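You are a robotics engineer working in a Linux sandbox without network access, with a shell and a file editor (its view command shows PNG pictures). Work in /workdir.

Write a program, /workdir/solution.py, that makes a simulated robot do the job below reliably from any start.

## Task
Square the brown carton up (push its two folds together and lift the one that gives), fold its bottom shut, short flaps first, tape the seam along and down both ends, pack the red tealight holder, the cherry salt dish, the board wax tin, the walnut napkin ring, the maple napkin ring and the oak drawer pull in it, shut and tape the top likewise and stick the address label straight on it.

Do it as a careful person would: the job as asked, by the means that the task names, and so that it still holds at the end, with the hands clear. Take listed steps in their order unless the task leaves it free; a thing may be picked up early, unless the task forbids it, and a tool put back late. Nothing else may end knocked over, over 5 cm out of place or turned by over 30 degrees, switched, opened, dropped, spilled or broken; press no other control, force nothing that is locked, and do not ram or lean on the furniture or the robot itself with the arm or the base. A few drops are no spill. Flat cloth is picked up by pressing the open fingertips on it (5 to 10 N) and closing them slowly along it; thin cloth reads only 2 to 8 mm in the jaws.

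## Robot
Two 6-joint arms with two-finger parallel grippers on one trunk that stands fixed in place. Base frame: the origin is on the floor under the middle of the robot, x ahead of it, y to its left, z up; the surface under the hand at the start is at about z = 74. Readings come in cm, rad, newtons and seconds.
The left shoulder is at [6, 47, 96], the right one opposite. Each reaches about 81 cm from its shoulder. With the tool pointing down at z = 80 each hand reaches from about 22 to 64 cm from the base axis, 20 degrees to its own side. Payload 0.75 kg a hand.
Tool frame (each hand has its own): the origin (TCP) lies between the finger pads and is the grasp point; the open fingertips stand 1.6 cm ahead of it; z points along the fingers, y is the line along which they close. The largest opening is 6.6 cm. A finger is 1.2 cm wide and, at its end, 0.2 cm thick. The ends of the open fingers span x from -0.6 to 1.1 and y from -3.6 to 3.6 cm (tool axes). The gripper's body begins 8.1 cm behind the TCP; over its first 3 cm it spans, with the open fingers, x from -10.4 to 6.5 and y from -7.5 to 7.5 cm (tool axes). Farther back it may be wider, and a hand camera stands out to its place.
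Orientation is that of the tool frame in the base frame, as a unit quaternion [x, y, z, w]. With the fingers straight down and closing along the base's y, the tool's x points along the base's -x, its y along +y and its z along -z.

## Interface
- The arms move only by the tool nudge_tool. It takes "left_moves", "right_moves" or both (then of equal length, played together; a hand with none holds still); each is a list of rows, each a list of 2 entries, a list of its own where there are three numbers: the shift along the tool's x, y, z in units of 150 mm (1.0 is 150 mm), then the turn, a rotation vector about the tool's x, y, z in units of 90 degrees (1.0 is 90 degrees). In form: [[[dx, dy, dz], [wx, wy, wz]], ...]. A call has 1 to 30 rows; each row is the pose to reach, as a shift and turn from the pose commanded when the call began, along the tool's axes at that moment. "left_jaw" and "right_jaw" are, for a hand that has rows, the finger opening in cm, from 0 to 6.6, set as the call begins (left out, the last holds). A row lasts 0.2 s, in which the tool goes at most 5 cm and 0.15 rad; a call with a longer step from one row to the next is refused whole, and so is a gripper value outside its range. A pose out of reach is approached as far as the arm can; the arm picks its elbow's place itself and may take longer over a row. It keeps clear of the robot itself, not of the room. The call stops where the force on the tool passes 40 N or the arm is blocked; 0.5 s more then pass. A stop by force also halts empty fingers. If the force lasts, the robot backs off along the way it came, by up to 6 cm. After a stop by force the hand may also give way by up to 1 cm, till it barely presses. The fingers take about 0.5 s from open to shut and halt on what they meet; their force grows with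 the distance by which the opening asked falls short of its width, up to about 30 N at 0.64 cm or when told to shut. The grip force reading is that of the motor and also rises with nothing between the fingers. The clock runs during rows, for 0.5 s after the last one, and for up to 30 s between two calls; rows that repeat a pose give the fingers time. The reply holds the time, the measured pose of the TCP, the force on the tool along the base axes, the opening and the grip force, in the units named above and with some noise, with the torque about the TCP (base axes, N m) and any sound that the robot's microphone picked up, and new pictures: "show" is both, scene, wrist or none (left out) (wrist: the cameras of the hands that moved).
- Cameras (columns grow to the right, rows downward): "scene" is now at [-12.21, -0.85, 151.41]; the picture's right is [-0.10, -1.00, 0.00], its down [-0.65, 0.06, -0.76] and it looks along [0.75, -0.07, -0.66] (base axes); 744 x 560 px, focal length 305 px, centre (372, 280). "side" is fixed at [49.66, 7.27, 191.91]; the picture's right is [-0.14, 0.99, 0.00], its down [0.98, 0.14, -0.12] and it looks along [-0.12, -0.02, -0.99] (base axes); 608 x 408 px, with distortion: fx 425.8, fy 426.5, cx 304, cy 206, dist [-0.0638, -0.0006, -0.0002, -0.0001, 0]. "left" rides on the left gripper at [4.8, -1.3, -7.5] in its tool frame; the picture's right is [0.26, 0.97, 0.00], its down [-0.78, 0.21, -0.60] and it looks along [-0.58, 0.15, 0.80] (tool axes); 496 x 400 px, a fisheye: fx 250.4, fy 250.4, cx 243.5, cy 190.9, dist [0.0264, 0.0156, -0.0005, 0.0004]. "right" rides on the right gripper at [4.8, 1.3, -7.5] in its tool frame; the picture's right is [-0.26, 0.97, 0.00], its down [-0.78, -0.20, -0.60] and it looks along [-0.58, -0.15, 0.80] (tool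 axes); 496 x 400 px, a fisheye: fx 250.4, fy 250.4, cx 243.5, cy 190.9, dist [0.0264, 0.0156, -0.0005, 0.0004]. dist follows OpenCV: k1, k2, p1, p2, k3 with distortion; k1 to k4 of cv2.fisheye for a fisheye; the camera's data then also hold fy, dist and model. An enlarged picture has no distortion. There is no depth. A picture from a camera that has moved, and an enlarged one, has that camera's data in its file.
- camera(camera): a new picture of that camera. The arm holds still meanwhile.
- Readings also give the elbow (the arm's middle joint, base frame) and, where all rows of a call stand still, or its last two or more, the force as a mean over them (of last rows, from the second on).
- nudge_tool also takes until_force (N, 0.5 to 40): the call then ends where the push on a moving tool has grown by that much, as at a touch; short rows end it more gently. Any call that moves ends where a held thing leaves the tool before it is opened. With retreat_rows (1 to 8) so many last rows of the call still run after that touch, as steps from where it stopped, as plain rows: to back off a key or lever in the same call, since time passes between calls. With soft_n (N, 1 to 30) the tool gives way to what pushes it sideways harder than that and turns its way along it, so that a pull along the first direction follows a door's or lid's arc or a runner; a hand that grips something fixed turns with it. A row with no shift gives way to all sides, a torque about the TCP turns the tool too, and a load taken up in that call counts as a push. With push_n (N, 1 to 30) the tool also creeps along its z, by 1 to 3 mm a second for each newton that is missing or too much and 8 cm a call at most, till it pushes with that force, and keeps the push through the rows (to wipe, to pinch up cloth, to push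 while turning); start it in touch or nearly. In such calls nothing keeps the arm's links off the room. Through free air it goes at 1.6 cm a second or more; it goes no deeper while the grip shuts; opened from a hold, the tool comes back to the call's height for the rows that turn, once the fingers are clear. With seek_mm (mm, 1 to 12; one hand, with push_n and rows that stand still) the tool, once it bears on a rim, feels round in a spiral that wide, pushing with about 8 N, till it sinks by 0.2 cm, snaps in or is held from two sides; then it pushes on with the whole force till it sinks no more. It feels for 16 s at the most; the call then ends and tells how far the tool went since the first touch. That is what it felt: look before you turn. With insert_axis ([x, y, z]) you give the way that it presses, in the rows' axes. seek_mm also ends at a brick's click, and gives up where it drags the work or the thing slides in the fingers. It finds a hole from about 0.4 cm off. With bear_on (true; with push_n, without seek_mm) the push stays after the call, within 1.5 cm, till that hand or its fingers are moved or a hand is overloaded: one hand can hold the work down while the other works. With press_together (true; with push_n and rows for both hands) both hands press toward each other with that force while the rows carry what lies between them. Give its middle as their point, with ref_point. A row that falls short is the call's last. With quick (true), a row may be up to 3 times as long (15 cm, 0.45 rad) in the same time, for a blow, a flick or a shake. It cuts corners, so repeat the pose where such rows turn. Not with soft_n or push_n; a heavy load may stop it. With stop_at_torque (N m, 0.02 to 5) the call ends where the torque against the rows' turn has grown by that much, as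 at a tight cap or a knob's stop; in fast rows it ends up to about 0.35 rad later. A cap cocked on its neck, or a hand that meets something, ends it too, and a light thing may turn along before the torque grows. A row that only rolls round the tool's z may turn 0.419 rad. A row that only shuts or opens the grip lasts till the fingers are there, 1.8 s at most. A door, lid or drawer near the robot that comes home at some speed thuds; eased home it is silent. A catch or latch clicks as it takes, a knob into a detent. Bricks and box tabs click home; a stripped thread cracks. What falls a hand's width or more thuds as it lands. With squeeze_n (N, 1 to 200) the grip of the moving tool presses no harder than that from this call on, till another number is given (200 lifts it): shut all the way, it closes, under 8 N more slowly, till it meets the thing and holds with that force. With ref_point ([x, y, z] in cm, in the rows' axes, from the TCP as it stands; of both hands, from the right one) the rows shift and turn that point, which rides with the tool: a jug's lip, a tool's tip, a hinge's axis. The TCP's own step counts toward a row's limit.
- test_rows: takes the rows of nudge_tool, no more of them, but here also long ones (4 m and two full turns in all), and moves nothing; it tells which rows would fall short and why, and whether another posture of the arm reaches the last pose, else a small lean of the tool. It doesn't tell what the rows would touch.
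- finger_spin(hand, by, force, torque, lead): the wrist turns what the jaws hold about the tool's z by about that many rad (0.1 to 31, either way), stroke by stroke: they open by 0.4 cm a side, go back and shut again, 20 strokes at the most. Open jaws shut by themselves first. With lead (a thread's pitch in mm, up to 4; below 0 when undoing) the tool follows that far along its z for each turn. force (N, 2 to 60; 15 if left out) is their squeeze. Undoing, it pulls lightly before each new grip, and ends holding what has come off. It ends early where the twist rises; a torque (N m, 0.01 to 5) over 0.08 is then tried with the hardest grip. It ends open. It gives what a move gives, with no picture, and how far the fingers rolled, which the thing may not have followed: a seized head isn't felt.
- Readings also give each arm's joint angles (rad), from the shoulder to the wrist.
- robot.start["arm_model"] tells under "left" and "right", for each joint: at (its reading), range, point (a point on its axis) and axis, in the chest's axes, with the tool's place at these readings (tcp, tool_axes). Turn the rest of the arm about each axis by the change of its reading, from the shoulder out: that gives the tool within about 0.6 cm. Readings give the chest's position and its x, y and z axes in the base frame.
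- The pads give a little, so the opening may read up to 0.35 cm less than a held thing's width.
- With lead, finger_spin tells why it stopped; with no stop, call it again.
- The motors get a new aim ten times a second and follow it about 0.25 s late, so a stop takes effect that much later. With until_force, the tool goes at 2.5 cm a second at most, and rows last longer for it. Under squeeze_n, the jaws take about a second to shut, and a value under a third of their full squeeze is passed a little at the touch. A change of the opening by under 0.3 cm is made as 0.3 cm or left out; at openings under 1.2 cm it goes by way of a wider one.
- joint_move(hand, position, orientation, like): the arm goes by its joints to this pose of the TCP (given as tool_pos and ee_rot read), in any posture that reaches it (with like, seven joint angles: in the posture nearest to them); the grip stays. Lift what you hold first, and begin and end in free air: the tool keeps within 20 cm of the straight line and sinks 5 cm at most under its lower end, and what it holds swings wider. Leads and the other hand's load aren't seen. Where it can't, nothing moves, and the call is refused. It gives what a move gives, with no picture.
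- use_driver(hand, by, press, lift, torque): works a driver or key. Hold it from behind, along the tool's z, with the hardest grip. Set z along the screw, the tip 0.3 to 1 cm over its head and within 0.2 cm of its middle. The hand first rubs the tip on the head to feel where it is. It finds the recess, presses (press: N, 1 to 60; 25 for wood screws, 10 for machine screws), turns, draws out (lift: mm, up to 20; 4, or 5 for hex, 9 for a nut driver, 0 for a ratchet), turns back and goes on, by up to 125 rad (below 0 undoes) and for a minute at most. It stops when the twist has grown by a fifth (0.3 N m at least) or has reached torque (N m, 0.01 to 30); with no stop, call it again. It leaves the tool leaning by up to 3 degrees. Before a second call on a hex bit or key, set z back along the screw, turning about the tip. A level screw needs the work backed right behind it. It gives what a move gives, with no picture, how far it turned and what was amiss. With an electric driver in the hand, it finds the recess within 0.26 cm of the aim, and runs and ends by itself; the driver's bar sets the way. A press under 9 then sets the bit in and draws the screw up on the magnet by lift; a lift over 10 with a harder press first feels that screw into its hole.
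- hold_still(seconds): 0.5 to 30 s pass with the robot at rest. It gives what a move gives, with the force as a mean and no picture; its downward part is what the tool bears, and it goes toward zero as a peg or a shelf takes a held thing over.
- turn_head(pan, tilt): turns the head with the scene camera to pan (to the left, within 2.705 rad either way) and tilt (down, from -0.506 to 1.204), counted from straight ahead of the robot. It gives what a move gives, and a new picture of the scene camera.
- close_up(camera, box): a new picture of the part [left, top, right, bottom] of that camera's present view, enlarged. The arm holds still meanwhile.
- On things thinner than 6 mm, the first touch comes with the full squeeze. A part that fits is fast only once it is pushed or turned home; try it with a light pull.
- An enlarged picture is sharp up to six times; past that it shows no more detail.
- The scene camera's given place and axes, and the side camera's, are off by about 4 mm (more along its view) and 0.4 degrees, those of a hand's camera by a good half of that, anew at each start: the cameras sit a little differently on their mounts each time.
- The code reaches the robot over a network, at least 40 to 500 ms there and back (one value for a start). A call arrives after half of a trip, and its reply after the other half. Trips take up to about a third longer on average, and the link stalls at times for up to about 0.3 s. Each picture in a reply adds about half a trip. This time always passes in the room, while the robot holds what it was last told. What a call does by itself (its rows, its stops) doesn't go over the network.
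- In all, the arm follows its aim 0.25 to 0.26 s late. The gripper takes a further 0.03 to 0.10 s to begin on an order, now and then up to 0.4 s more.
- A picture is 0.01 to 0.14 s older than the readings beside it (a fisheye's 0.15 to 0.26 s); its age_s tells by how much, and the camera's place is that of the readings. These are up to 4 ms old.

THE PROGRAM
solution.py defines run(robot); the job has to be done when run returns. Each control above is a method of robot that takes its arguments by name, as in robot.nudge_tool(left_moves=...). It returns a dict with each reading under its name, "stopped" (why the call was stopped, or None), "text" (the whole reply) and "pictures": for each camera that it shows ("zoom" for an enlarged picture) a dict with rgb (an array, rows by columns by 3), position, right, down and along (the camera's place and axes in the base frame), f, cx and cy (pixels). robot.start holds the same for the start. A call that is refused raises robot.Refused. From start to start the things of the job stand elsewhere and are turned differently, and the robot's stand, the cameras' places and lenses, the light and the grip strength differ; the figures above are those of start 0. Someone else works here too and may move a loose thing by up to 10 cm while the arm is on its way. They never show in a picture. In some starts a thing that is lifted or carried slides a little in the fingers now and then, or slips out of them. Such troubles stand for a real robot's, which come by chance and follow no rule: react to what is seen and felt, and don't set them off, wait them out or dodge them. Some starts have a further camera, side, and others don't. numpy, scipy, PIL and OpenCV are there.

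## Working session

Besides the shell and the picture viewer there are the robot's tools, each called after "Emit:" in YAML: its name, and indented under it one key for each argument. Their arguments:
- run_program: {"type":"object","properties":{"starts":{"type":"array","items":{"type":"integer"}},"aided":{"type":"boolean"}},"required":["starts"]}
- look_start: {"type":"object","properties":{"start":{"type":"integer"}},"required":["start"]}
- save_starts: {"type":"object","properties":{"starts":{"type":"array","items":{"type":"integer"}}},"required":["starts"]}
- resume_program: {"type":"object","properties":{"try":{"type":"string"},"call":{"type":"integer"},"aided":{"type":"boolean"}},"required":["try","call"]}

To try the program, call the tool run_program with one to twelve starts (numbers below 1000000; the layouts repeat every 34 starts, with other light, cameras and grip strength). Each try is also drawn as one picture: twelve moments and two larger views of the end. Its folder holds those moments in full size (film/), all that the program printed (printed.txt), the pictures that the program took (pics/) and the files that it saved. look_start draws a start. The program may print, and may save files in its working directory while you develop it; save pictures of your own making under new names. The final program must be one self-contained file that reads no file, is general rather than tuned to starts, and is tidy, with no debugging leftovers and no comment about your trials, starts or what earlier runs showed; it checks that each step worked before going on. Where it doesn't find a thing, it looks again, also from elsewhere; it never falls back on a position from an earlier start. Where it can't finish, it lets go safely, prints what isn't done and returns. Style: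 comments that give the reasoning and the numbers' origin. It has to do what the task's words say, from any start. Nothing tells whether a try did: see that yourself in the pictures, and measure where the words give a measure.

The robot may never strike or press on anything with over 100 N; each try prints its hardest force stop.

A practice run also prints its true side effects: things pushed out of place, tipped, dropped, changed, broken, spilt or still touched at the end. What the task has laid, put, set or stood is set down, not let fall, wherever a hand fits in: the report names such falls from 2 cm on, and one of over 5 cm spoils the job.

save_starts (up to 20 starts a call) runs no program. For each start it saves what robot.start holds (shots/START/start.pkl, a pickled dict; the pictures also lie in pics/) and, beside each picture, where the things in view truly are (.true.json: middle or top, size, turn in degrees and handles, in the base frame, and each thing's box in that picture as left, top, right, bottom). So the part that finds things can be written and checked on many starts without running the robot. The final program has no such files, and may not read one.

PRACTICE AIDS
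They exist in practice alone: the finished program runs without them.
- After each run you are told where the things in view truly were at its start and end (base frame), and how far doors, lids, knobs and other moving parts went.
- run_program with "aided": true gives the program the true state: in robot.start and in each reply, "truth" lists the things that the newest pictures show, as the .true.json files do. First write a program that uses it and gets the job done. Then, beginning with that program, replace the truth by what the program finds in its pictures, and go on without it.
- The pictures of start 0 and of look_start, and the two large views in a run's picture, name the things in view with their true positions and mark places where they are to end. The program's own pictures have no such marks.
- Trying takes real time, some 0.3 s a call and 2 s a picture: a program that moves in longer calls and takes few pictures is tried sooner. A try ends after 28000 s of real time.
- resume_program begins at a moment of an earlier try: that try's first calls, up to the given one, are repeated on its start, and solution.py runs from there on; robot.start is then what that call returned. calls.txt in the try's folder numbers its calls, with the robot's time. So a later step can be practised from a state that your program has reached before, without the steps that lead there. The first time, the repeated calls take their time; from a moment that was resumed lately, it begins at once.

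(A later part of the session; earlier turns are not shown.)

```bash
cd /workdir/dev/p; cat b_sight.py c_things.py
```

```text
# ---------------------------------------------------------------------------------------------
# Pictures
# ---------------------------------------------------------------------------------------------

class View:
    """A picture without distortion, and the camera that took it."""

    def __init__(self, picture, mount=np.zeros(6)):
        self.rgb = np.asarray(picture['rgb'], np.float32)
        self.size = vec(*self.rgb.shape[1::-1])
        self.f, self.centre = picture['f'], vec(picture['cx'], picture['cy'])
        self.given = vec(*picture['position']), np.array(
            [picture['right'], picture['down'], picture['along']], float)
        self.tinted = None
        self.remount(mount)

    def remount(self, mount):
        """Corrects the camera by a shift and a rotation vector in its own axes."""
        position, axes = self.given
        self.position, self.axes = position + mount[:3] @ axes, spin(mount[3:]).T @ axes

    def carried(self, read, true):
        """Moves the camera along with a hand, from that hand's read pose to its true one."""
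        R = true[1] @ read[1].T
        self.position, self.axes = true[0] + R @ (self.position - read[0]), self.axes @ R.T
        return self

    def project(self, points):
        local = (np.asarray(points, float) - self.position) @ self.axes.T
        return self.centre + self.f * local[..., :2] / local[..., 2:]

    def rays(self, pixels):
        flat = (np.asarray(pixels, float) - self.centre) / self.f
        return flat @ self.axes[:2] + self.axes[2]

    def onto(self, pixels, z):
        """Where these pixels lie if they show something at that height."""
        rays = self.rays(pixels)
        return self.position + rays * (z - self.position[2]) / rays[..., 2:]

    def scale(self, point):
        """Pixels to the cm at a point."""
        return self.f / ((point - self.position) @ self.axes[2])

    def tints(self):
        """Each pixel's tint (see Thing). Most of a picture of the work top is wood or card."""
        if self.tinted is None:
            tone = np.log(blurred(self.rgb, 1.0) + 10)
            tone = np.dstack([tone[..., 0] - tone[..., 1], tone[..., 2] - tone[..., 1], tone[..., 1]])
            wooden = (tone[..., 0] > 0.03) & (tone[..., 0] < 0.3) & (tone[..., 1] < -0.12)
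            self.tinted = tone - np.median(tone[wooden] if wooden.any() else tone[0], axis=0)
        return self.tinted

    def shows(self, pixels, margin=2):
        return np.all((pixels >= margin) & (pixels <= self.size - 1 - margin), axis=-1)


def sample(image, pixels):
    """The image's values at any array of (column, row)."""
    pixels = np.asarray(pixels, np.float32)
    flat = pixels.reshape(-1, 2)
    padded = np.resize(flat, (len(flat) // 512 + 1, 512, 2))  # remap wants a modest 2-D map
    values = cv2.remap(image, padded, None, cv2.INTER_LINEAR, borderMode=cv2.BORDER_REPLICATE)
    return values.reshape(-1, *image.shape[2:])[:len(flat)].reshape(
        pixels.shape[:-1] + image.shape[2:])


def blurred(image, sigma):
    return cv2.GaussianBlur(image, (0, 0), sigma)


def peaks(strength, steps):
    """For each row: the step of its highest value, refined by a parabola, and that value."""
    rows = np.arange(len(strength))
    best = np.argmax(strength[:, 1:-1], axis=1) + 1
    a, b, c = (strength[rows, best + i] for i in (-1, 0, 1))
    share = np.clip((a - c) / np.minimum(2 * (a - 2 * b + c), -1e-9), -0.5, 0.5)
    return steps[best] + share * (steps[1] - steps[0]), np.where((b >= a) & (b >= c), b, 0)


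# ---------------------------------------------------------------------------------------------
# Calibration: the open fingertips, seen by the scene camera, tie the arms and the camera together
# ---------------------------------------------------------------------------------------------

# The last 3 cm of the open finger on the tool's +y side, as measured in enlarged pictures: four
# corners at the tip, then four farther back. The other finger is its mirror image.
FINGER = np.array([[x, y, z] for z, xs, ys in ((1.6, (-0.16, 0.84), (3.3, 3.44)),
                                               (-1.4, (-1.26, 1.45), (3.61, 4.78)))
                   for x in xs for y in ys])


def finger_outline(view, pose, corners):
    """Points on a finger's outline as weights of its corners, and the outward normals there."""
    pixels = view.project(pose[0] + corners @ pose[1].T)
    hull = cv2.convexHull(pixels.astype(np.float32), returnPoints=False).ravel()
    weights, normals = [], []
    for a, b in zip(hull, np.roll(hull, -1)):
        along = pixels[b] - pixels[a]
        length = np.linalg.norm(along)
        if min(a, b) < 4 and length > 1:  # between two rear corners the finger goes on
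            count = int(length / 6) + 1
            for share in (np.arange(count) + 0.5) / count:
                weights.append(np.eye(8)[a] * (1 - share) + np.eye(8)[b] * share)
                normals.append(vec(along[1], -along[0]) / length)
    return np.array(weights), np.array(normals)


class FingerShot:
    """One picture of an open hand, with the joint angles at which it was taken."""

    def __init__(self, view, arm, q, fine):
        self.view, self.arm, self.q, self.fine = view, arm, q, fine
        # The fingers are nearly black. In the logarithm their edges look alike in any light.
        self.bright = blurred(view.rgb.max(axis=2), 0.8)
        self.tone = np.log(self.bright + 15)
        self.marks = None  # outline points in the tool frame, their normals, where they were seen

    def pose(self):
        p, R = self.arm.true_pose(self.q)
        return p + self.fine, R

    def outlines(self):
        p, R = self.pose()
        for corners in (FINGER, FINGER * vec(1, -1, 1)):
            weights, normals = finger_outline(self.view, (p, R), corners)
            points = weights @ corners
            yield points, normals, self.view.project(p + points @ R.T)

    def search(self, reach):
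        """Slides each finger's outline over the picture, up to reach cm, to its best fit."""
        tone = blurred(self.tone, 2.5)
        slope = np.dstack(np.gradient(tone)[::-1])
        span = np.arange(-1, 1, 2 / 70) * reach * self.view.scale(self.pose()[0])
        shifts = np.stack(np.meshgrid(span, span), -1).reshape(-1, 1, 2)
        marks = []
        for points, normals, pixels in self.outlines():
            rise = np.einsum('sij,ij->si', sample(slope, pixels + shifts), normals)
            fit = np.clip(rise / 0.07, -1, 1).mean(axis=1)
            if fit.max() > 0.55:
                marks.append((points, normals, pixels + shifts[np.argmax(fit)]))
        self.marks = [np.concatenate(column) for column in zip(*marks)]

    def snap(self, reach):
        """Looks for the step from dark to light within reach pixels of each outline point."""
        points, normals, pixels = (np.concatenate(column) for column in zip(*self.outlines()))
        steps = np.arange(-reach - 1, reach + 1.1, 0.5)
        across = pixels[:, None] + steps[:, None] * normals[:, None]
        offset, _ = peaks(np.gradient(sample(self.bright, across), axis=1), steps)
        seen = pixels + offset[:, None] * normals
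        inside, outside = (sample(self.tone, seen + k * normals) for k in (-2.5, 2.5))
        good = (outside - inside > 0.35) & (np.abs(offset) < reach) & self.view.shows(seen, 4)
        self.marks = [points[good], normals[good], seen[good]]

    def forget_picture(self):
        self.view.rgb = self.bright = self.tone = None

    def misses(self):
        """How far each mark lies off the outline, in pixels."""
        if not self.marks:
            return np.zeros(0)
        points, normals, seen = self.marks
        p, R = self.pose()
        return np.sum((self.view.project(p + points @ R.T) - seen) * normals, axis=1)


# ---------------------------------------------------------------------------------------------
# Finding things by their edges
# ---------------------------------------------------------------------------------------------

class Edges:
    """How well strokes in space agree with the edges in a picture.

    A stroke is a pair of points close together on an edge of a thing. Each pixel holds its edge's
    direction as (cos, sin) of twice the angle, so the lighter side doesn't matter. Its length
    levels off toward 1 above the contrast of wood grain, so one strong edge outweighs nothing.
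    """

    GRAIN = 0.002  # squared step of the log colour from pixel to pixel that counts half

    def __init__(self, view):
        self.view = view
        down, right = np.gradient(blurred(np.log(view.rgb + 10), 1.0), axis=(0, 1))
        field = np.dstack([(right ** 2 - down ** 2).sum(axis=2), 2 * (right * down).sum(axis=2)])
        field /= np.linalg.norm(field, axis=2, keepdims=True) + self.GRAIN
        field[[0, -1]] = field[:, [0, -1]] = 0
        self.fields = {0: field}

    def agreement(self, strokes, blur=0):
        """From -1 to 1 for each stroke; blur, in pixels, lets near misses count."""
        if blur not in self.fields:
            self.fields[blur] = blurred(self.fields[0], blur)
        ends = self.view.project(strokes)
        u, v = np.moveaxis(ends[..., 1, :] - ends[..., 0, :], -1, 0)
        found = sample(self.fields[blur], ends.mean(axis=-2))
        return (found[..., 0] * (v * v - u * u) - found[..., 1] * 2 * u * v) / (u * u + v * v + 1e-9)

    def sweep(self, strokes, shifts, blur):
        """The mean agreement of the strokes at each of many level shifts."""
        middles, ends = strokes.mean(axis=1), self.view.project(strokes)
        u, v = (ends[:, 1] - ends[:, 0]).T
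        wanted = np.column_stack([v * v - u * u, -2 * u * v]) / (u * u + v * v + 1e-9)[:, None]
        self.agreement(strokes, blur)
        found = sample(self.fields[blur], self.view.project(middles + shifts[:, None]))
        return np.einsum('sij,ij->s', found, wanted) / len(strokes)


def level_grid(reach_x, reach_y, step):
    xs, ys = (np.arange(-int(r / step), int(r / step) + 1) * step for r in (reach_x, reach_y))
    return np.array([(x, y, 0) for x in xs for y in ys])


def climb(merit, start, steps, rounds=4):
    """Pattern search: tries each value a step up and down, and halves the steps when none helps."""
    best, steps = np.array(start, float), np.array(steps, float)
    top = merit(best)
    for _ in range(rounds):
        for _ in range(12):
            before = top
            for change in np.diag(steps)[steps > 0]:
                for trial in (best + change, best - change):
                    value = merit(trial)
                    if value > top:
                        best, top = trial, value
                        break
            if top == before:
                break
        steps /= 2
    return best, top


def line(a, b, spacing=1.5):
    """Strokes along a straight edge."""
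    a, b = np.asarray(a, float), np.asarray(b, float)
    count = max(1, round(np.linalg.norm(b - a) / spacing))
    shares = (np.arange(count)[:, None] + vec(0.4, 0.6)) / count
    return a + shares[..., None] * (b - a)


def circle(centre, radius, first=0, last=360, count=20):
    """Strokes along a level circle, or the part of it between two headings."""
    angles = rad(first + (last - first) * (np.arange(count)[:, None] + vec(0.4, 0.6)) / count)
    return centre + radius * np.stack([np.cos(angles), np.sin(angles), 0 * angles], -1)


def placed(points, x, y, yaw):
    """Points of a thing's own frame, with that frame set on the table."""
    return points @ about_z(rad(yaw)).T + vec(x, y, TABLE)


# ---------------------------------------------------------------------------------------------
# The carton
# ---------------------------------------------------------------------------------------------

# The carton's make: inner length and width, the walls' height, the flaps' reach, the card's
# thickness. The short flaps' creases lie one card lower, so that they fold in under the long ones.
LENGTH, WIDTH, HEIGHT, FLAP, CARD = 22.0, 16.0, 10.1, 8.1, 0.35
LONG, SHORT = [0, 2], [1, 3]  # walls and their flaps, counted round the tube


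class Carton:
    """The carton's place and shape.

    Its state is x, y, yaw, the angle between a long and a short wall, and how far each flap is
    folded in: four at the tube's upper or far end, then four at its lower or near end. It either
    lies on a long wall, or stands with its tube's middle at a height over the table.
    """

    def __init__(self, state, height=None):
        self.state, self.height = np.array(state, float), height
        self.fit = 0.0
        x, y, self.yaw, self.corner = self.state[:4]
        self.flaps = self.state[4:8]
        self.e = heading(self.yaw)  # along the long walls
        self.n = left_of(self.e)
        if height is None:
            self.centre = vec(x, y, TABLE + CARD + WIDTH / 2 * np.sin(rad(self.corner)))
            self.axes = np.array([self.e, Z, self.n])
        else:
            self.centre = vec(x, y, TABLE + height)
            self.axes = np.array([self.e, self.n, Z])
        self.top = self.centre + (HEIGHT + CARD) / 2 * Z  # of a standing carton's shut flaps

    def changed(self, entries, values):
        state = self.state.copy()
        state[entries] = values
        return Carton(state, self.height)

    def variants(self):
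        """What the carton may look like after a step that broke off."""
        if self.height is None:
            return [self.changed(3, corner) for corner in (2, 25, 50, 70, 90)]
        return [self.changed([4, 5, 6, 7], flaps * 2)
                for flaps in ([-45, 0], [0, 0], [-30, 88], [0, 88], [52, 88], [90, 90])]

    def creases(self):
        """The tube's four inner corners, halfway along it."""
        long, short = LENGTH / 2 * X, WIDTH / 2 * heading(self.corner)
        corners = np.array([-long - short, long - short, long + short, short - long])
        return self.centre + corners @ self.axes

    def panels(self):
        """Corners of the four walls and the eight flaps, in the middle of the card."""
        first = self.creases()
        along = np.roll(first, -1, axis=0) - first
        way = along / np.linalg.norm(along, axis=1, keepdims=True)
        tube = self.axes[2]
        out = np.cross(way, tube) * np.linalg.det(self.axes)
        first = first + out * CARD / 2
        half = HEIGHT / 2 - CARD * vec(0, 1, 0, 1)[:, None]
        quads = [np.stack([first - half * tube, first + along - half * tube,
                           first + along + half * tube, first + half * tube], 1)]
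        for end, angles in ((1, self.state[4:8]), (-1, self.state[8:])):
            angles = rad(angles)[:, None]
            reach = FLAP * (end * tube * np.cos(angles) - out * np.sin(angles))
            a = first + end * half * tube + 0.3 * way  # flaps are cut 0.3 narrower on each side
            b = a + along - 0.6 * way
            quads.append(np.stack([a, b, b + reach, a + reach], 1))
        return np.concatenate(quads)

    def distance(self, points):
        """From each of the points to the nearest card."""
        quads = self.panels()
        offsets = points[..., None, :] - quads[:, 0]
        for side in (quads[:, 1] - quads[:, 0], quads[:, 3] - quads[:, 0]):
            share = np.sum(offsets * side, axis=-1) / np.sum(side * side, axis=-1)
            offsets = offsets - np.clip(share, 0, 1)[..., None] * side
        return np.linalg.norm(offsets, axis=-1).min(axis=-1) - CARD / 2

    def tracing(self, camera):
        """The edges that a camera sees: each stroke's weights of the corners, and its panel."""
        quads = self.panels()
        weights = []
        for index, quad in enumerate(quads):
            if index < 4:
                sides = [1] if index % 2 or self.corner > 15 else []
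            else:
                sides = [1, 2, 3] + [0] * int(abs(self.state[index]) > 15)
            for side in sides:
                a, b = 4 * index + side, 4 * index + (side + 1) % 4
                length = np.linalg.norm(quad[side] - quad[(side + 1) % 4])
                weights.append(line(np.eye(48)[a], np.eye(48)[b], 1.5 * np.sqrt(2) / length))
        weights = np.concatenate(weights)
        points = weights.mean(axis=1) @ quads.reshape(-1, 3)
        rays = camera - points
        rays /= np.linalg.norm(rays, axis=1, keepdims=True)
        seen = points[:, 0] + rays[:, 0] * (DECK_TOP - points[:, 2]) / rays[:, 2] > DECK_FRONT
        for quad in quads:
            basis = np.linalg.inv([quad[1] - quad[0], quad[3] - quad[0],
                                   unit(np.cross(quad[1] - quad[0], quad[3] - quad[0]))])
            local, slope = (points - quad[0]) @ basis, rays @ basis
            distance = -local[:, 2] / (slope[:, 2] + 1e-12)
            hit = local[:, :2] + slope[:, :2] * distance[:, None]
            seen &= ~((distance > 0.25) & np.all((hit > 0) & (hit < 1), axis=1))
        weights = weights[seen]
        return weights, np.argmax(weights[:, 0], axis=1) // 4

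    def strokes(self, weights):
        return weights @ self.panels().reshape(-1, 3)

    def flap_fit(self, edges, flap, angle):
        """How well an upper flap would fit the picture at an angle; a few strokes prove little."""
        carton = self.changed(4 + flap, angle)
        weights, panels = carton.tracing(edges.view.position)
        strokes = carton.strokes(weights[panels == 4 + flap])
        return edges.agreement(strokes, 1).sum() / (len(strokes) + 6) if len(strokes) else 0.0

    def refined(self, edges, entries, steps):
        """The same carton with some entries of its state fitted to a picture."""
        carton = self
        for blur, share in ((3, 1), (1, 0.3)):
            weights = carton.tracing(edges.view.position)[0]

            def merit(values):
                return edges.agreement(self.changed(entries, values).strokes(weights), blur).mean()

            values, _ = climb(merit, carton.state[entries], np.multiply(steps, share), 3)
            carton = self.changed(entries, values)
        carton.fit = edges.agreement(carton.strokes(weights)).mean()
        return carton

    def located(self, edges, reach, turns):
        """The same carton, looked for within reach (x, y) of its place and at these turns."""
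        shifts = level_grid(*reach, 1.0)
        blur = round(0.45 * edges.view.scale(self.centre))
        leads = []
        for by in turns:
            turned = self.changed(2, self.yaw + by)
            strokes = turned.strokes(turned.tracing(edges.view.position)[0])
            scores = edges.sweep(strokes[::2], shifts, blur)
            x, y = self.state[:2] + shifts[np.argmax(scores), :2]
            leads.append((scores.max(), x, y, turned.yaw))
        found = [self.changed([0, 1, 2], lead[1:]).refined(edges, [0, 1, 2], [0.5, 0.5, 1.5])
                 for lead in sorted(leads)[-4:]]
        return max(found, key=lambda carton: carton.fit)


FLAT = [2] + [0] * 8  # the shape of the carton as it comes


# ---------------------------------------------------------------------------------------------
# The other things
# ---------------------------------------------------------------------------------------------

def block(low, high):
    return np.array(list(itertools.product(*zip(low, high))), float)


def lathed(*profile):
    """Points on a turned shape given as (radius, height) pairs."""
    return np.concatenate([circle(z * Z, r, count=24).mean(axis=1) for r, z in profile])


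def rectangle(x0, x1, y0, y1, z):
    corners = [(x0, y0, z), (x1, y0, z), (x1, y1, z), (x0, y1, z)]
    return np.concatenate([line(a, b, 1.0) for a, b in zip(corners, corners[1:] + corners[:1])])


def silhouette(view, points):
    """Strokes round the outline of a convex thing."""
    hull = cv2.convexHull(view.project(points).astype(np.float32), returnPoints=False).ravel()
    return np.concatenate([line(points[a], points[b], 0.8) for a, b in zip(hull, np.roll(hull, -1))])


class Thing:
    """A rigid thing on the table, known by its outline, some marks on it and its tint.

    All points are in the thing's own frame, with z from its foot. A tint is the log of the
    colour less that of the table's wood, as (red - green, blue - green, green).
    """

    def __init__(self, name, solid, marks, spots, tint, bulk, period=0, foot=0.0):
        self.name, self.solid, self.marks = name, solid, marks
        self.spots, self.tint = np.array(spots, float), vec(*tint)
        self.bulk = bulk      # rounded boxes that contain it: x from, to, y from, to, rounding, top
        self.period = period  # the turn after which it looks the same; 0 if it is round
        self.foot = foot      # height of what it stands on, over the table
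        self.place = None     # x, y, yaw where it was last seen

    def at(self, points, place=None):
        place = self.place if place is None else place
        return placed(np.asarray(points, float), *place) + self.foot * Z

    def own(self, points, place):
        return (points - self.at(NONE, place)) @ about_z(rad(place[2]))

    def points(self, place=None):
        marks = self.marks.reshape(-1, 3)
        return self.at(marks if self.solid is None else np.concatenate([self.solid, marks]), place)

    def distance(self, points):
        """From each of the points to the thing."""
        own = self.own(points, self.place)
        gaps = []
        for x0, x1, y0, y1, rounding, top in self.bulk:
            aside = np.linalg.norm(own[..., :2] - np.clip(own[..., :2], (x0, y0), (x1, y1)), axis=-1)
            aside, above = aside - rounding, own[..., 2] - top
            gaps.append(np.where((aside > 0) & (above > 0), np.hypot(aside, above),
                                 np.maximum(aside, above)))
        return np.min(gaps, axis=0)

    def strokes(self, view, place):
        marks = self.at(self.marks, place)
        if self.solid is None:
            return marks
        return np.concatenate([silhouette(view, self.at(self.solid, place)), marks])

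    def likeness(self, view, points):
        """How well the tint fits, from 0 to 1. Light and shade count less than hue."""
        off = (sample(view.tints(), view.project(points)) - self.tint) / vec(0.11, 0.11, 0.45)
        return np.exp(-0.5 * np.sum(off ** 2, axis=-1)).mean(axis=-1)

    def find(self, edges, near, reach):
        """Its best place within reach (x, y) of a point, and its merit there, from 0 to 1."""
        view, shifts = edges.view, level_grid(*reach, 0.7)
        blur = round(0.3 * view.scale(vec(*near[:2], TABLE)))
        leads = []
        for yaw in np.arange(0, self.period, 5) if self.period else [0]:
            place = (*near[:2], yaw)
            likeness = self.likeness(view, self.at(self.spots, place) + shifts[:, None])
            likely = np.argsort(likeness)[-300:]
            scores = edges.sweep(self.strokes(view, place), shifts[likely], blur) * likeness[likely]
            leads += [(scores[i], *(near[:2] + shifts[likely[i], :2]), yaw)
                      for i in np.argsort(scores)[-3:]]
        found = [self.traced(edges, lead[1:]) for lead in sorted(leads)[-3:]]
        return max(((place, fit * np.sqrt(self.likeness(view, self.at(self.spots, place))))
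                    for place, fit in found), key=lambda pair: pair[1])

    def traced(self, edges, place, stages=((3, 0.4), (1, 0.1))):
        """The nearby place that suits the edges best, by stages of (blur, step), and its fit."""
        for blur, step in stages:
            own = self.own(self.strokes(edges.view, place), place)
            place, _ = climb(lambda at: edges.agreement(self.at(own, at), blur).mean(), place,
                             [step, step, 5 * step * bool(self.period)], 3)
        return place, edges.agreement(self.at(own, place)).mean()


BOARD = 1.2  # the goods wait on a board this thick


def ring_of_spots(radius, z):
    return circle(z * Z, radius, count=10).mean(axis=1)


def good(name, profile, mark, spot, tint):
    """A round ware, from its profile and the radii of a circle and of its tint on its top."""
    radius, top = max(r for r, _ in profile), profile[-1][1]
    marks = circle(top * Z, mark) if mark else np.zeros((0, 2, 3))
    return Thing(name, lathed(*profile), marks, ring_of_spots(spot, top), tint,
                 [(0, 0, 0, 0, radius, top)], foot=BOARD)


# Sizes and tints are those of the wares, the gun and the label as the scene camera shows them.
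def make_goods():
    """In the task's order."""
    barrel = [(2.1, 0), (2.44, 1), (2.44, 2), (2.1, 3)]
    return [
        Thing('red tealight holder', block((-2.6, -2.6, 0), (2.6, 2.6, 3.4)), circle(3.4 * Z, 2),
              ring_of_spots(2.3, 3.4), (0.4, 0.19, -0.58), [(-2.6, 2.6, -2.6, 2.6, 0, 3.4)], 90, BOARD),
        good('cherry salt dish', [(2.1, 0), (2.77, 0.75), (2.77, 3)], 2.33, 2.55, (0.19, -0.02, -0.16)),
        good('board wax tin', [(2.6, 0), (2.7, 2.3)], 2.3, 1.8, (-0.4, 0.1, -0.3)),
        good('walnut napkin ring', barrel, 1.68, 1.85, (-0.01, 0.17, -0.48)),
        good('maple napkin ring', barrel, 1.68, 1.85, (-0.11, 0.15, 0.24)),
        good('oak drawer pull', [(2.08, 2.9), (1.3, 3.5)], None, 1.0, (0, 0, -0.09))]


def make_board():
    spots = [(x, y, BOARD) for x in (-8.2, 0, 8.2) for y in (-12.2, -4.4, 4.4, 12.2)]
    return Thing('board of goods', None, rectangle(-9, 9, -13, 13, BOARD), spots,
                 (-0.28, 0.2, -0.35), [(-9, 9, -13, 13, 0, BOARD)], 180)


def make_gun():
    """The tape gun on its side: origin under the roll's hub, x from the handle to the roller."""
    marks = np.concatenate([circle(5.3 * Z, 3.75), circle(5.3 * Z, 5.4),
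                            circle(vec(10.6, -6, 5.4), 1.22, count=10)])
    spots = list(ring_of_spots(2.5, 5.3)) + [(x, -2.6, 4.5) for x in range(-17, -7, 2)]
    bulk = [(0, 0, 0, 0, 5.4, 5.8), (5, 10, -6, -2, 2, 5.8), (-18, -5, -2.6, -2.6, 1.2, 4.7),
            (-7, -4, -2, 2, 0, 0.5)]
    return Thing('tape gun', block((-18.85, -3.6, 1.7), (-6.2, -1.6, 4.5)), marks, spots,
                 (0.79, 0.2, -0.8), bulk, 360)


def make_label():
    """The label in its feeder: origin under the label's middle, its free end toward -x."""
    marks = np.concatenate([rectangle(-5, 5, -3.5, 3.5, 7.5), rectangle(-2.6, 9.15, -5.9, 5.9, 7.3)[12:36]])
    spots = [(x, y, 7.5) for x in (-4.5, -1, 1.5, 4.5) for y in (-3.1, 3.1)]
    return Thing('address label', None, marks, spots, (-0.17, 0.26, 0.56),
                 [(-5, 9.3, -6, 6, 0, 7.6)], 360)
```

```bash
cd /workdir/dev/p; cat d_bench.py e_square.py
```

```text
# ---------------------------------------------------------------------------------------------
# The bench: what stands where, and how the arms and the camera really sit
# ---------------------------------------------------------------------------------------------

def hand_points(opening):
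    """Points on the outside of a gripper, in its tool frame."""
    points = [(x, side * (opening / 2 + y), z) for side in (1, -1)
              for z, xs, y in ((1.6, (-0.2, 0.9), 0.15), (-1.4, (-1.3, 1.5), 1.5),
                               (-3.2, (-2.1, 2.1), 2.4), (-5, (-2.9, 2.9), 2.8)) for x in xs]
    for xs, ys, zs in (((-3, 3), np.linspace(-7.6, 7.6, 7), (-7.5, -10)),       # the fingers' rail
                       ((4.3, 6.3), (-2.3, 0, 2.3), (-7.3, -9.5)),              # the hand camera
                       ((-6, -9, -11.5), (-2.3, 2.3), (-8.3, -12.5)),           # a block opposite it
                       ((-3.5, 0, 3.5), (-3.5, 0, 3.5), (-14, -17, -20))):      # the wrist
        points += itertools.product(xs, ys, zs)
    return np.array(points, float)


def swept(poses, opening):
    """The same points for a hand in some poses."""
    return np.concatenate([pose[0] + hand_points(opening) @ pose[1].T for pose in poses])


def read_pose(reading, arm):
    return (vec(*reading[arm.name + '_tool_pos']),
            Rotation.from_quat(reading[arm.name + '_ee_rot']).as_matrix())


def park(arm):
    """Where a hand waits, out of the camera's view of the table."""
    return vec(25, 44 * arm.side, 104), DOWN


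class Bench:
    """Knows the table's things and keeps the calibration."""

    # Fingertip x, y (toward the hand's own side) and z, the wrist's lean along x and along that y,
    # and the hand's yaw. Chosen so that the camera sees both tips and each joint's error shows.
    SHOWS = [(24, 37, 88, 15, -20, 20), (33, 29, 87, 25, 25, 0), (42, 38, 87, 30, 25, 0),
             (45, 38, 87, -15, 15, 60), (30, 23, 87, -5, 35, 20), (24, 28, 102, -10, 20, 40),
             (25, 23, 102, 15, 5, 60), (29, 9, 96, 25, 25, 20), (45, 4, 88, -5, 0, 0),
             (27, 1, 88, 15, 35, 10), (29, -14, 88, 15, 30, 10), (27, -10, 102, 15, 30, -10)]
    # How large the errors are expected to be, after the robot's description: see Arm.calibrate
    # and View.remount for their order.
    ARM_ERRORS = np.r_[rad([1, 0.7, 0.7, 3, 3, 3]), 0.8, 0.8, 0.4, rad([0.3, 0.3])]
    ERRORS = np.r_[ARM_ERRORS, ARM_ERRORS, 0.4, 0.4, 0.6, rad([0.4, 0.4, 0.4])]

    def __init__(self, body):
        self.body = body
        self.errors = np.zeros(28)  # in units of ERRORS
        self.shots, self.touches = [], []
        self.whole = None
        self.goods, self.board, self.gun, self.label = (
            make_goods(), make_board(), make_gun(), make_label())
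        self.carton = None
        self.front = self.back = None  # x of the table's front edge and of the standing card

    # ----- looking -----

    def face_table(self):
        self.whole = self.body.call('turn_head', pan=0, tilt=0.8)['pictures']['scene']

    def close_up(self, camera, size, pixels, spare):
        low, high = pixels.min(axis=0), pixels.max(axis=0)
        part = size * np.clip(np.max((high - low + 2 * spare) / size), 1 / 6, 0.99)
        corner = np.clip((low + high - part) / 2, 0, size - 1 - part)
        box = [int(v) for v in np.r_[corner, corner + part]]
        return self.body.call('close_up', camera=camera, box=box)['pictures']['zoom']

    def view(self, points, margin=0):
        """A close-up by the scene camera that shows the points with a margin in cm."""
        points = np.reshape(points, (-1, 3))
        mount = (self.errors * self.ERRORS)[22:]
        whole = View(self.whole, mount)
        spare = margin * whole.scale(points.mean(axis=0))
        return View(self.close_up('scene', whole.size, whole.project(points), spare), mount)

    def hand_view(self, arm, points, margin=0):
        """Likewise by a hand's camera, a fisheye: its pixels grow with the angle from its axis."""
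        start, (p, R) = self.body.start, self.body.pose(arm)
        whole = View(start['pictures'][arm.name]).carried(read_pose(start, arm), (p, R))
        local = (np.reshape(points, (-1, 3)) - whole.position) @ whole.axes.T
        aside = np.linalg.norm(local[:, :2], axis=1, keepdims=True)
        pixels = whole.centre + whole.f * np.arctan2(aside, local[:, 2:]) * local[:, :2] / aside
        spare = margin * whole.f / np.linalg.norm(local.mean(axis=0))
        picture = self.close_up(arm.name, whole.size, pixels, spare)
        return View(picture).carried(read_pose(self.body.reading, arm), (p, R))

    def edges(self, points, margin=0):
        return Edges(self.view(points, margin))

    def retire(self, *arms):
        arms = arms or self.body.arms
        ways = {arm.name: self.body.arc(arm, park(arm)) for arm in arms if arm.q[4] > 0}
        if ways:
            self.body.move(**ways, step=4.8, twist=0.14)
        for arm in arms:
            if arm.q[4] <= 0:  # only a move by the joints passes safely through the straight wrist
                self.body.swing(arm, park(arm))

    def anchor(self):
        """Parks both hands by absolute moves; the rows of later calls build on these."""
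        self.retire()
        for arm in self.body.arms:
            self.body.swing(arm, park(arm))

    def draw_back(self):
        """After a failed step: each hand backs off along its fingers, rises and is parked."""
        for arm in self.body.arms:
            p, R = arm.aim[:2]
            p = p - 3 * R[:, 2]
            if p[2] < 98:
                with suppress(Halted):
                    self.body.go(arm, [(p, R), (vec(*p[:2], 98), R)], step=1.5)
        self.anchor()

    def regain(self):
        """Makes ready for another attempt at a step."""
        self.draw_back()
        if self.carton:
            self.see_carton(reach=4, others=self.carton.variants(), arm=self.body.left)

    def looks(self, points, reach, arm=None):
        """Pictures and how far to search them: near the points, then as far off as someone may
        have moved a thing. With a free hand, then also with that hand aside and by its camera.
        """
        for reach in (reach, 12.0):
            yield self.edges(points, reach), reach
        if arm:
            self.retire(arm)
            yield self.edges(points, 20), 20.0
            middle = np.reshape(points, (-1, 3)).mean(axis=0)
            outward = unit(level(middle - arm.shoulder))
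            pose = level(middle) - 16 * outward + 100 * Z, frame_zx(-Z, -outward)
            self.body.go(arm, self.body.arc(arm, pose), step=4.8, twist=0.14, hold=2,
                         **{arm.name + '_jaw': 6.6})
            edges = Edges(self.hand_view(arm, points, 12))
            self.retire(arm)
            yield edges, 12.0

    def spot(self, thing):
        """Finds a thing again. The hand on its side of the table has to be free."""
        arm = self.body.left if thing.place[1] > 0 else self.body.right
        for edges, reach in self.looks(thing.points(), 3.0, arm):
            place, merit = thing.find(edges, thing.place, (reach, reach))
            log('  spot', thing.name, reach, place.round(1), f'{merit:.2f}')
            if merit > 0.4:
                thing.place = place
                return
        raise Trouble(f"the {thing.name} can't be seen")

    def spot_ware(self, ware):
        """Likewise for a ware, which stands lower if it is no longer on the board."""
        def on_board():
            return self.board.distance(placed(NONE, *ware.place)) <= 0

        self.spot(ware)
        if on_board() != (ware.foot > 0):
            self.spot(self.board)
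            ware.foot = BOARD * on_board()
            self.spot(ware)

    def see_carton(self, shape=(), reach=2.0, others=(), arm=None):
        """Finds the carton again, or one of some other guesses, and fits the named state entries."""
        for edges, reach in self.looks(self.carton.panels(), reach, arm):
            turns = range(-8, 9, 4) if reach < 12 else range(-45, 46, 5)
            found = [guess.located(edges, (reach, reach), turns) for guess in (self.carton, *others)]
            if shape:
                found = [guess.refined(edges, [0, 1, 2, *shape], [0.4, 0.4, 1] + [4] * len(shape))
                         for guess in found]
            carton = max(found, key=lambda guess: guess.fit)
            log_seen(carton)
            if carton.fit > 0.36:
                self.carton = carton
                return edges
        raise Trouble("the carton isn't where or how it should be")

    def survey(self):
        """Finds everything on the table; the hands are out of the way."""
        edges = self.edges([(21, 0, TABLE), (78, 0, TABLE), (45, -66, TABLE), (45, 60, TABLE)])
        self.front, self.back = self.table_front(edges), self.card_front(edges.view)
        for thing, near, reach in ((self.board, (50, 30), (22, 28)), (self.gun, (48, -25), (20, 25)),
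                                   (self.label, (52, -45), (22, 22))):
            thing.place = thing.find(edges, vec(*near), reach)[0]
            self.spot(thing)
        edges = self.edges(self.board.at(self.board.spots), 6)
        for ware in self.goods:
            ware.place, merit = ware.find(edges, self.board.place[:2], (16, 16))
            if merit < 0.5:
                self.spot_ware(ware)
        edges = self.edges(block((22, -36, TABLE), (66, 36, TABLE)))
        self.carton = Carton([44, 0, 0] + FLAT).located(edges, (16, 22), range(-180, 180, 3))
        self.see_carton(arm=self.body.left)

    @staticmethod
    def table_front(edges):
        """The farthest long edge across the view; the deck hides the table nearer than x = 22."""
        shifts = np.arange(22, 34, 0.25)[:, None] * X
        scores = np.max([edges.sweep(line(vec(-lean, -40, TABLE), vec(lean, 40, TABLE)), shifts, 1)
                         for lean in np.arange(-2, 2.1, 0.25)], axis=0)
        return np.max(shifts[scores > 0.7, 0], initial=22.0)

    @staticmethod
    def card_front(view):
        """The nearest wide patch of white behind the carton: the foot of the instruction card."""
        xs, ys = np.arange(50, 76.0), np.arange(-30, 21.0)
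        tints = sample(view.tints(), view.project(np.stack(np.meshgrid(xs, ys, TABLE), -1)[:, :, 0]))
        white = np.linalg.norm(tints[..., :2] - (-0.17, 0.26), axis=-1) < 0.12
        return np.min(xs[ndimage.binary_opening(white, np.ones((9, 2))).any(axis=0)], initial=76.0)

    def room(self, points, without=()):
        """The least distance from points (last but one axis) to what is not to be touched."""
        things = [self.board, self.gun, self.label] + self.goods
        gaps = [thing.distance(points) for thing in things if thing not in without]
        gaps.append(np.maximum(points[..., 0] - DECK_FRONT, points[..., 2] - DECK_TOP) - 1)
        card = self.back + 0.4 * (points[..., 2] - TABLE)  # it leans back, behind the carton
        gaps.append(card - points[..., 0] + 99 * (np.abs(points[..., 1] + 4) > 29))
        gaps.append(points[..., 1] - self.label.place[1] + 15)  # a wall may stand right of the feeder
        return np.min(gaps, axis=(0, -1))

    # ----- calibrating -----

    def calibrate(self):
        """Shows the camera each open hand in twelve poses and fits the errors to what it saw."""
        body = self.body
        for arm in body.arms:
            for x, y, z, ahead, aside, yaw in self.SHOWS:
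                R = frame_zy(leaning((X, ahead), (arm.side * Y, aside)), heading(90 + arm.side * yaw))
                pose = tip_at(vec(x, arm.side * y, z), R)
                body.go(arm, body.arc(arm, pose), step=4.8, twist=0.14, hold=1,
                        **{arm.name + '_jaw': 6.6})
                view = self.view(pose[0], 8)
                self.shots.append(FingerShot(view, arm, *body.joints(arm)))
            self.retire(arm)
        for shot in self.shots:
            shot.search(2.8)  # the tips lie up to 2.5 cm from where they are read
        for noise in (15, 5):
            self.adjust(noise)
        for reach, noise in ((12, 3), (6, 1.5), (3, 1)):
            for shot in self.shots:
                shot.snap(reach)
            self.adjust(noise)
        for arm in body.arms:
            misses = np.concatenate([shot.misses() for shot in self.shots if shot.arm is arm])
            if np.sum(np.abs(misses) < 1) < 200:  # of some 800 outline points
                raise Trouble(f'the {arm.name} fingers could not be made out')
        for shot in self.shots:
            shot.forget_picture()

    def adjust(self, noise=1.0):
        """Least squares over the finger outlines, the touches of the table and the priors."""
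        def apply(errors):
            errors = errors * self.ERRORS
            self.body.left.calibrate(errors[:11])
            self.body.right.calibrate(errors[11:22])
            for shot in self.shots:
                shot.view.remount(errors[22:])

        def residuals(errors):
            apply(errors)
            misses = np.concatenate([shot.misses() for shot in self.shots]) / noise
            # Stray marks count little, and about nine neighbouring marks make one measurement.
            misses = np.sign(misses) * np.sqrt(2 * np.log1p(misses ** 2 / 2)) / 3
            heights = [lowest(*arm.true_pose(q)) + fine[2] - TABLE for arm, q, fine in self.touches]
            return np.r_[misses, np.divide(heights, 0.06), errors]

        self.errors = least_squares(residuals, self.errors, max_nfev=25, ftol=1e-4).x
        apply(self.errors)
        for arm in self.body.arms:
            arm.aim = arm.true_pose(arm.q) + arm.aim[2:]


def lowest(p, R):
    """Height of the shut fingertips' lowest corner."""
    return (p + block((-0.16, -0.14, 1.6), (0.84, 0.14, 1.6)) @ R.T)[:, 2].min()


# ---------------------------------------------------------------------------------------------
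# What all steps of the job share
# ---------------------------------------------------------------------------------------------

def poke(arm, point, force=NONE):
    """Fingertips at a point, as upright as the arm's reach of 60 cm to the wrist allows."""
    outward = level(point - arm.shoulder)
    lean = deg(np.arcsin(np.clip((np.linalg.norm(outward) - 55) / 21.6, 0.1, 0.6)))
    return tip_at(point, frame_zx(leaning((-unit(outward), lean)), -outward), force)


def raised(pose, by):
    return pose[0] + by * Z, pose[1]


class Step:
    def __init__(self, bench):
        self.bench, self.body = bench, bench.body
        self.left, self.right = self.body.arms

    @property
    def carton(self):
        return self.bench.carton

    def hands(self, poses, **options):
        """Moves both hands through a list of (left pose, right pose)."""
        self.body.move(*map(list, zip(*poses)), **options)

    def reach(self, poses, **options):
        """Takes both hands to poses through free air."""
        self.body.move(*(self.body.arc(arm, pose) for arm, pose in zip(self.body.arms, poses)),
                       step=4.8, twist=0.14, **options)

    def fly(self, arm, pose, **options):
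        """Takes one hand to a pose through free air."""
        self.body.go(arm, self.body.arc(arm, pose), step=4.8, twist=0.14, **options)

    def rise(self, by, *arms):
        self.body.move(**{arm.name: raised(arm.aim, by) for arm in arms or self.body.arms}, step=2)


# ---------------------------------------------------------------------------------------------
# Squaring the carton up
# ---------------------------------------------------------------------------------------------

CORNER = vec(0.84, 0, 1.6)  # the corner of the shut fingertips on their steeper side


def chisel(point, way, tilt, force=NONE):
    """Shut fingers that lean back from a push along a way, their leading corner at a point."""
    R = frame_zx(leaning((-way, tilt)), way)
    return point - R @ CORNER, R, force


class Squaring(Step):
    # The flat carton opens only if it is pushed close to its creases. The left one is 0.3 cm over
    # the table, and so is the corner of a 1 cm wide fingertip that stands on it at this tilt.
    TILT = 17

    def fold_poses(self, carton, gaps, height, force=NONE):
        """Both hands out from the flat carton's folds, their corners at a height."""
        return [chisel(level(fold) + (TABLE + height) * Z - gap * way, way, self.TILT, force)
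                for fold, way, gap in zip(carton.creases()[::2], (carton.e, -carton.e), gaps)]

    def squeezing_place(self):
        """How to move the flat carton, by as little as will do, so that both hands fit beside it."""
        bench, here = self.bench, self.carton.state[:3]
        outline = rectangle(-19, 19, -13.2, 13.2, 0.5).mean(axis=1)[::2]
        poses = self.fold_poses(Carton([0, 0, 0] + FLAT), (0.5, 2), 0.3)
        hands = swept(poses, 0) - TABLE * Z
        hands = hands[hands[:, 2] < 10]
        tips = np.array([(-20, 0, 0), (21.5, 0, 0)])
        yaws = [here[2]] + list(range(-114, -65, 6))
        spots = np.array(list(itertools.product(here[0] + np.arange(-15, 9), here[1] + np.arange(-12, 13), [0])))
        options = []
        for yaw in yaws:
            def at(points):
                return placed(points, 0, 0, yaw) + spots[:, None]

            room = np.min([bench.room(at(hands)), bench.room(at(outline)) + 1,
                           at(tips)[..., 0].min(axis=1) - bench.front - 1, spots[:, 0] - 31], axis=0)
            effort = np.hypot(*(spots[:, :2] - here[:2]).T) + 0.25 * abs(wrap(yaw - here[2]))
            merit = np.minimum(room, 2.2) - 0.04 * effort + 2.0 * (effort < 0.01) * (room > 0.9)
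            options += [(m, r, x, y, yaw) for m, r, (x, y, _) in zip(merit, room, spots)]
        options.sort(reverse=True)
        tight = min(bench.room(placed(outline, *here)), 0.3) - 0.5
        for _, room, *place in options[:1500]:
            change = np.r_[place[:2] - here[:2], wrap(place[2] - here[2])]
            poses = self.fold_poses(Carton(place + FLAT), (0.5, 2), 0.3)
            if (abs(wrap(place[2] + 90)) < 35 and
                    all(arm.ease(pose) > 10 for arm, pose in zip(self.body.arms, poses)) and
                    all(bench.room(placed(outline, *(here + change * i / 8))) > tight for i in range(1, 8))):
                log('place', here, change, f'room {room:.1f}')
                return change
        raise Trouble('there is no room for the hands beside the carton')

    def drag(self, change):
        """Slides and turns the flat carton under both hands, which grip card better than wood does."""
        carton = self.carton
        spots = [level(carton.centre + along * carton.e) + (TABLE + top) * Z
                 for along, top in ((-14.5, 0.8), (11, 1.15))]
        if spots[0][1] < spots[1][1] - 10:
            spots.reverse()

        def pressing(share, lift, force=0, rubbing=0):
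            poses = []
            for arm, spot in zip(self.body.arms, spots):
                lever = turn(Z, change[2] * share) @ (spot - carton.centre)
                way = level(change) + rad(change[2]) * left_of(lever)
                poses.append(poke(arm, carton.centre + lever + share * level(change) + lift * Z,
                                  force * Z - rubbing * way / max(np.linalg.norm(way), 2)))
            return poses

        self.reach(pressing(0, 10), left_jaw=0, right_jaw=0)
        self.hands([pressing(0, 1), pressing(0, 0, 7)], step=1.5, hold=1)
        self.hands([pressing(share, 0, 7, 4) for share in np.linspace(0, 1, 9)] + [pressing(1, 0, 7)],
                   step=1, hold=1)
        self.hands([pressing(1, 1), pressing(1, 10)], step=2)
        self.bench.retire()
        self.bench.carton = carton.changed([0, 1, 2], carton.state[:3] + change)

    def make_room(self):
        for _ in range(5):
            change = self.squeezing_place()
            if np.abs(change).max() < 0.01:
                return
            self.drag(change)
            self.bench.see_carton()

    def feel_table(self):
        """Sets both tips down beside the folds; the touch ties the calibration to the table."""
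        body, gaps = self.body, (0.6, 1.8)
        self.reach(self.fold_poses(self.carton, gaps, 10), left_jaw=0, right_jaw=0)
        self.hands([self.fold_poses(self.carton, gaps, height) for height in (3, 1.2)], step=1.5)
        heights = None
        for force in (2, 5, 8, 11):
            self.hands([self.fold_poses(self.carton, gaps, 0.2, force * Z)], step=0.4)
            before, heights = heights, np.array([lowest(*body.pose(arm)) - TABLE for arm in body.arms])
            if before is not None and np.all(before - heights < 0.06):
                break
        log('touch', force, heights)
        if np.abs(heights).max() > 0.5:  # the calibration is better than that
            return False
        self.bench.touches += [(arm, *body.joints(arm)) for arm in body.arms]
        self.bench.adjust()
        return True

    def corners(self):
        return [p + R @ CORNER for p, R in map(self.body.pose, self.body.arms)]

    def squeeze(self, height):
        """Pushes the folds together and lifts the right one. Tells whether the carton gave.

        The left tip stays on the table as a stop. The right one comes in clear of it, since a tip
        that is pushed over the table digs in, and meets its fold at the given height.
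        """
        body, u = self.body, self.carton.e
        stop = self.corners()[0]
        fold = level(stop) + TABLE * Z + (LENGTH + WIDTH) * u

        def right(gap, height, force=NONE):
            return chisel(fold + gap * u + height * Z, -u, self.TILT, force)

        aim = height
        for _ in range(3):
            body.go(self.right, [right(2.4, aim + 1.5), right(2, aim + 0.4)], step=0.8)
            aim -= self.corners()[1][2] - TABLE - height - 0.4
            body.go(self.right, right(0.9, aim), step=0.4)
            miss = self.corners()[1][2] - TABLE - height
            if abs(miss) < 0.12:
                break
            aim -= miss
        body.go(self.right, right(0, aim, 1.5 * u), step=0.4)
        log_fold(self, f'met {aim:.2f}')

        def pushing(force, angle):
            gap, lift = WIDTH * (np.cos(rad(angle)) - 1), WIDTH * np.sin(rad(angle - 2))
            diagonal = (LENGTH + WIDTH + gap) * u + lift * Z
            push = force * unit(diagonal)
            poses = chisel(stop, u, self.TILT, 7 * Z - push), right(gap, aim + lift, push - (angle == 2) * Z)
            return poses, np.linalg.norm(diagonal)

        for force, angle in ((18, 2), (18, 7), (18, 14), (16, 22), (14, 33)):
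            poses, span = pushing(force, angle)
            self.hands([poses], step=0.5, hold=1)
            log_fold(self, f'F{force} {angle}')
            left, right_corner = self.corners()
            spare = np.linalg.norm(right_corner - left) - span
            if spare < -0.9:  # a tip has slipped off
                return False
        if spare > 0.9:  # it has been lifted as a whole
            self.hands([pushing(force, angle)[0] for force, angle in ((8, 20), (6, 4), (0, 2))], step=0.8)
        return spare <= 0.9

    def open_up(self, goal):
        """Takes the right fold round the crease next to it, past square to the card's stop.

        The creases spring back by 45 degrees, so 135 leaves 90. Meanwhile both hands slide the
        carton to a goal (x, y, yaw). The left hand has to lean away from the rising wall, and it
        climbs the wall to keep its body over the goods.
        """
        left, right = self.corners()
        yaw = azimuth(right - left)
        end = vec(*goal[:2], 0) - LENGTH / 2 * heading(goal[2])

        def at(angle):
            share = np.interp(angle, [33, 65], [0, 1])
            u = heading(yaw + share * wrap(goal[2] - yaw))
            A = level(left + share * (end - left)) + (TABLE + CARD) * Z
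            wall = u * np.cos(rad(angle)) + Z * np.sin(rad(angle))
            C = A + LENGTH * u + WIDTH * wall
            diagonal = np.interp(angle, [33, 50, 90, 105], [12, 8, 5, 0]) * unit(C - A)
            down = np.interp(angle, [60, 85, 100, 135], [0, 12, 12, 8]) * Z
            climb_by = np.interp(angle, [50, 78], [0, 4])
            hold = A + climb_by * wall + np.interp(angle, [33, 40, 55], [0, 0.25, 0.3]) * (Z - u * (angle > 50))
            return (chisel(hold, u, np.interp(angle, [50, 78], [self.TILT, 30]), -(diagonal @ u) * u),
                    chisel(C, -u, self.TILT, diagonal + down))

        for angles in ((37, 41, 45, 50), (55, 60, 65, 70), (74, 78, 82, 86)):
            self.hands([at(angle) for angle in angles], step=1)
            log_fold(self, f'arc {angles[-1]}')
        p, R, _ = self.left.aim
        u = heading(goal[2])
        self.body.go(self.left, [(p - 2 * u + 2 * Z, R), (p - 10 * u + 14 * Z, R)], step=2)
        self.bench.retire(self.left)
        self.body.go(self.right, [at(angle)[1] for angle in range(90, 141, 5)], step=1)
        log_fold(self, 'arc 140')
        self.body.wait(12)
        self.body.go(self.right, [(p + 1.5 * Z, R) for p, R, _ in (at(a)[1] for a in range(135, 85, -10))], step=1)
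        self.body.shift(self.right, 4 * u + 6 * Z, step=1.5)
        self.bench.retire(self.right)
        self.bench.carton = Carton([*goal, 90] + [0] * 8)

    def run(self):
        if self.carton.corner > 80:  # an earlier attempt has done it after all
            return
        for height in (0.78, 0.65, 0.9, 0.7, 0.85):  # the right fold spans 0.55 to 1.15
            self.make_room()
            if self.feel_table() and self.squeeze(height):
                break
            self.rise(10)
            self.bench.retire()
            self.bench.see_carton()
        else:
            raise Trouble("the carton didn't open")
        self.open_up((38, min(self.carton.centre[1] + 4, 7), -90))
        self.bench.see_carton(shape=[3], reach=4, arm=self.left)
        if self.carton.corner < 75:
            raise Trouble('the carton has sprung back')
```

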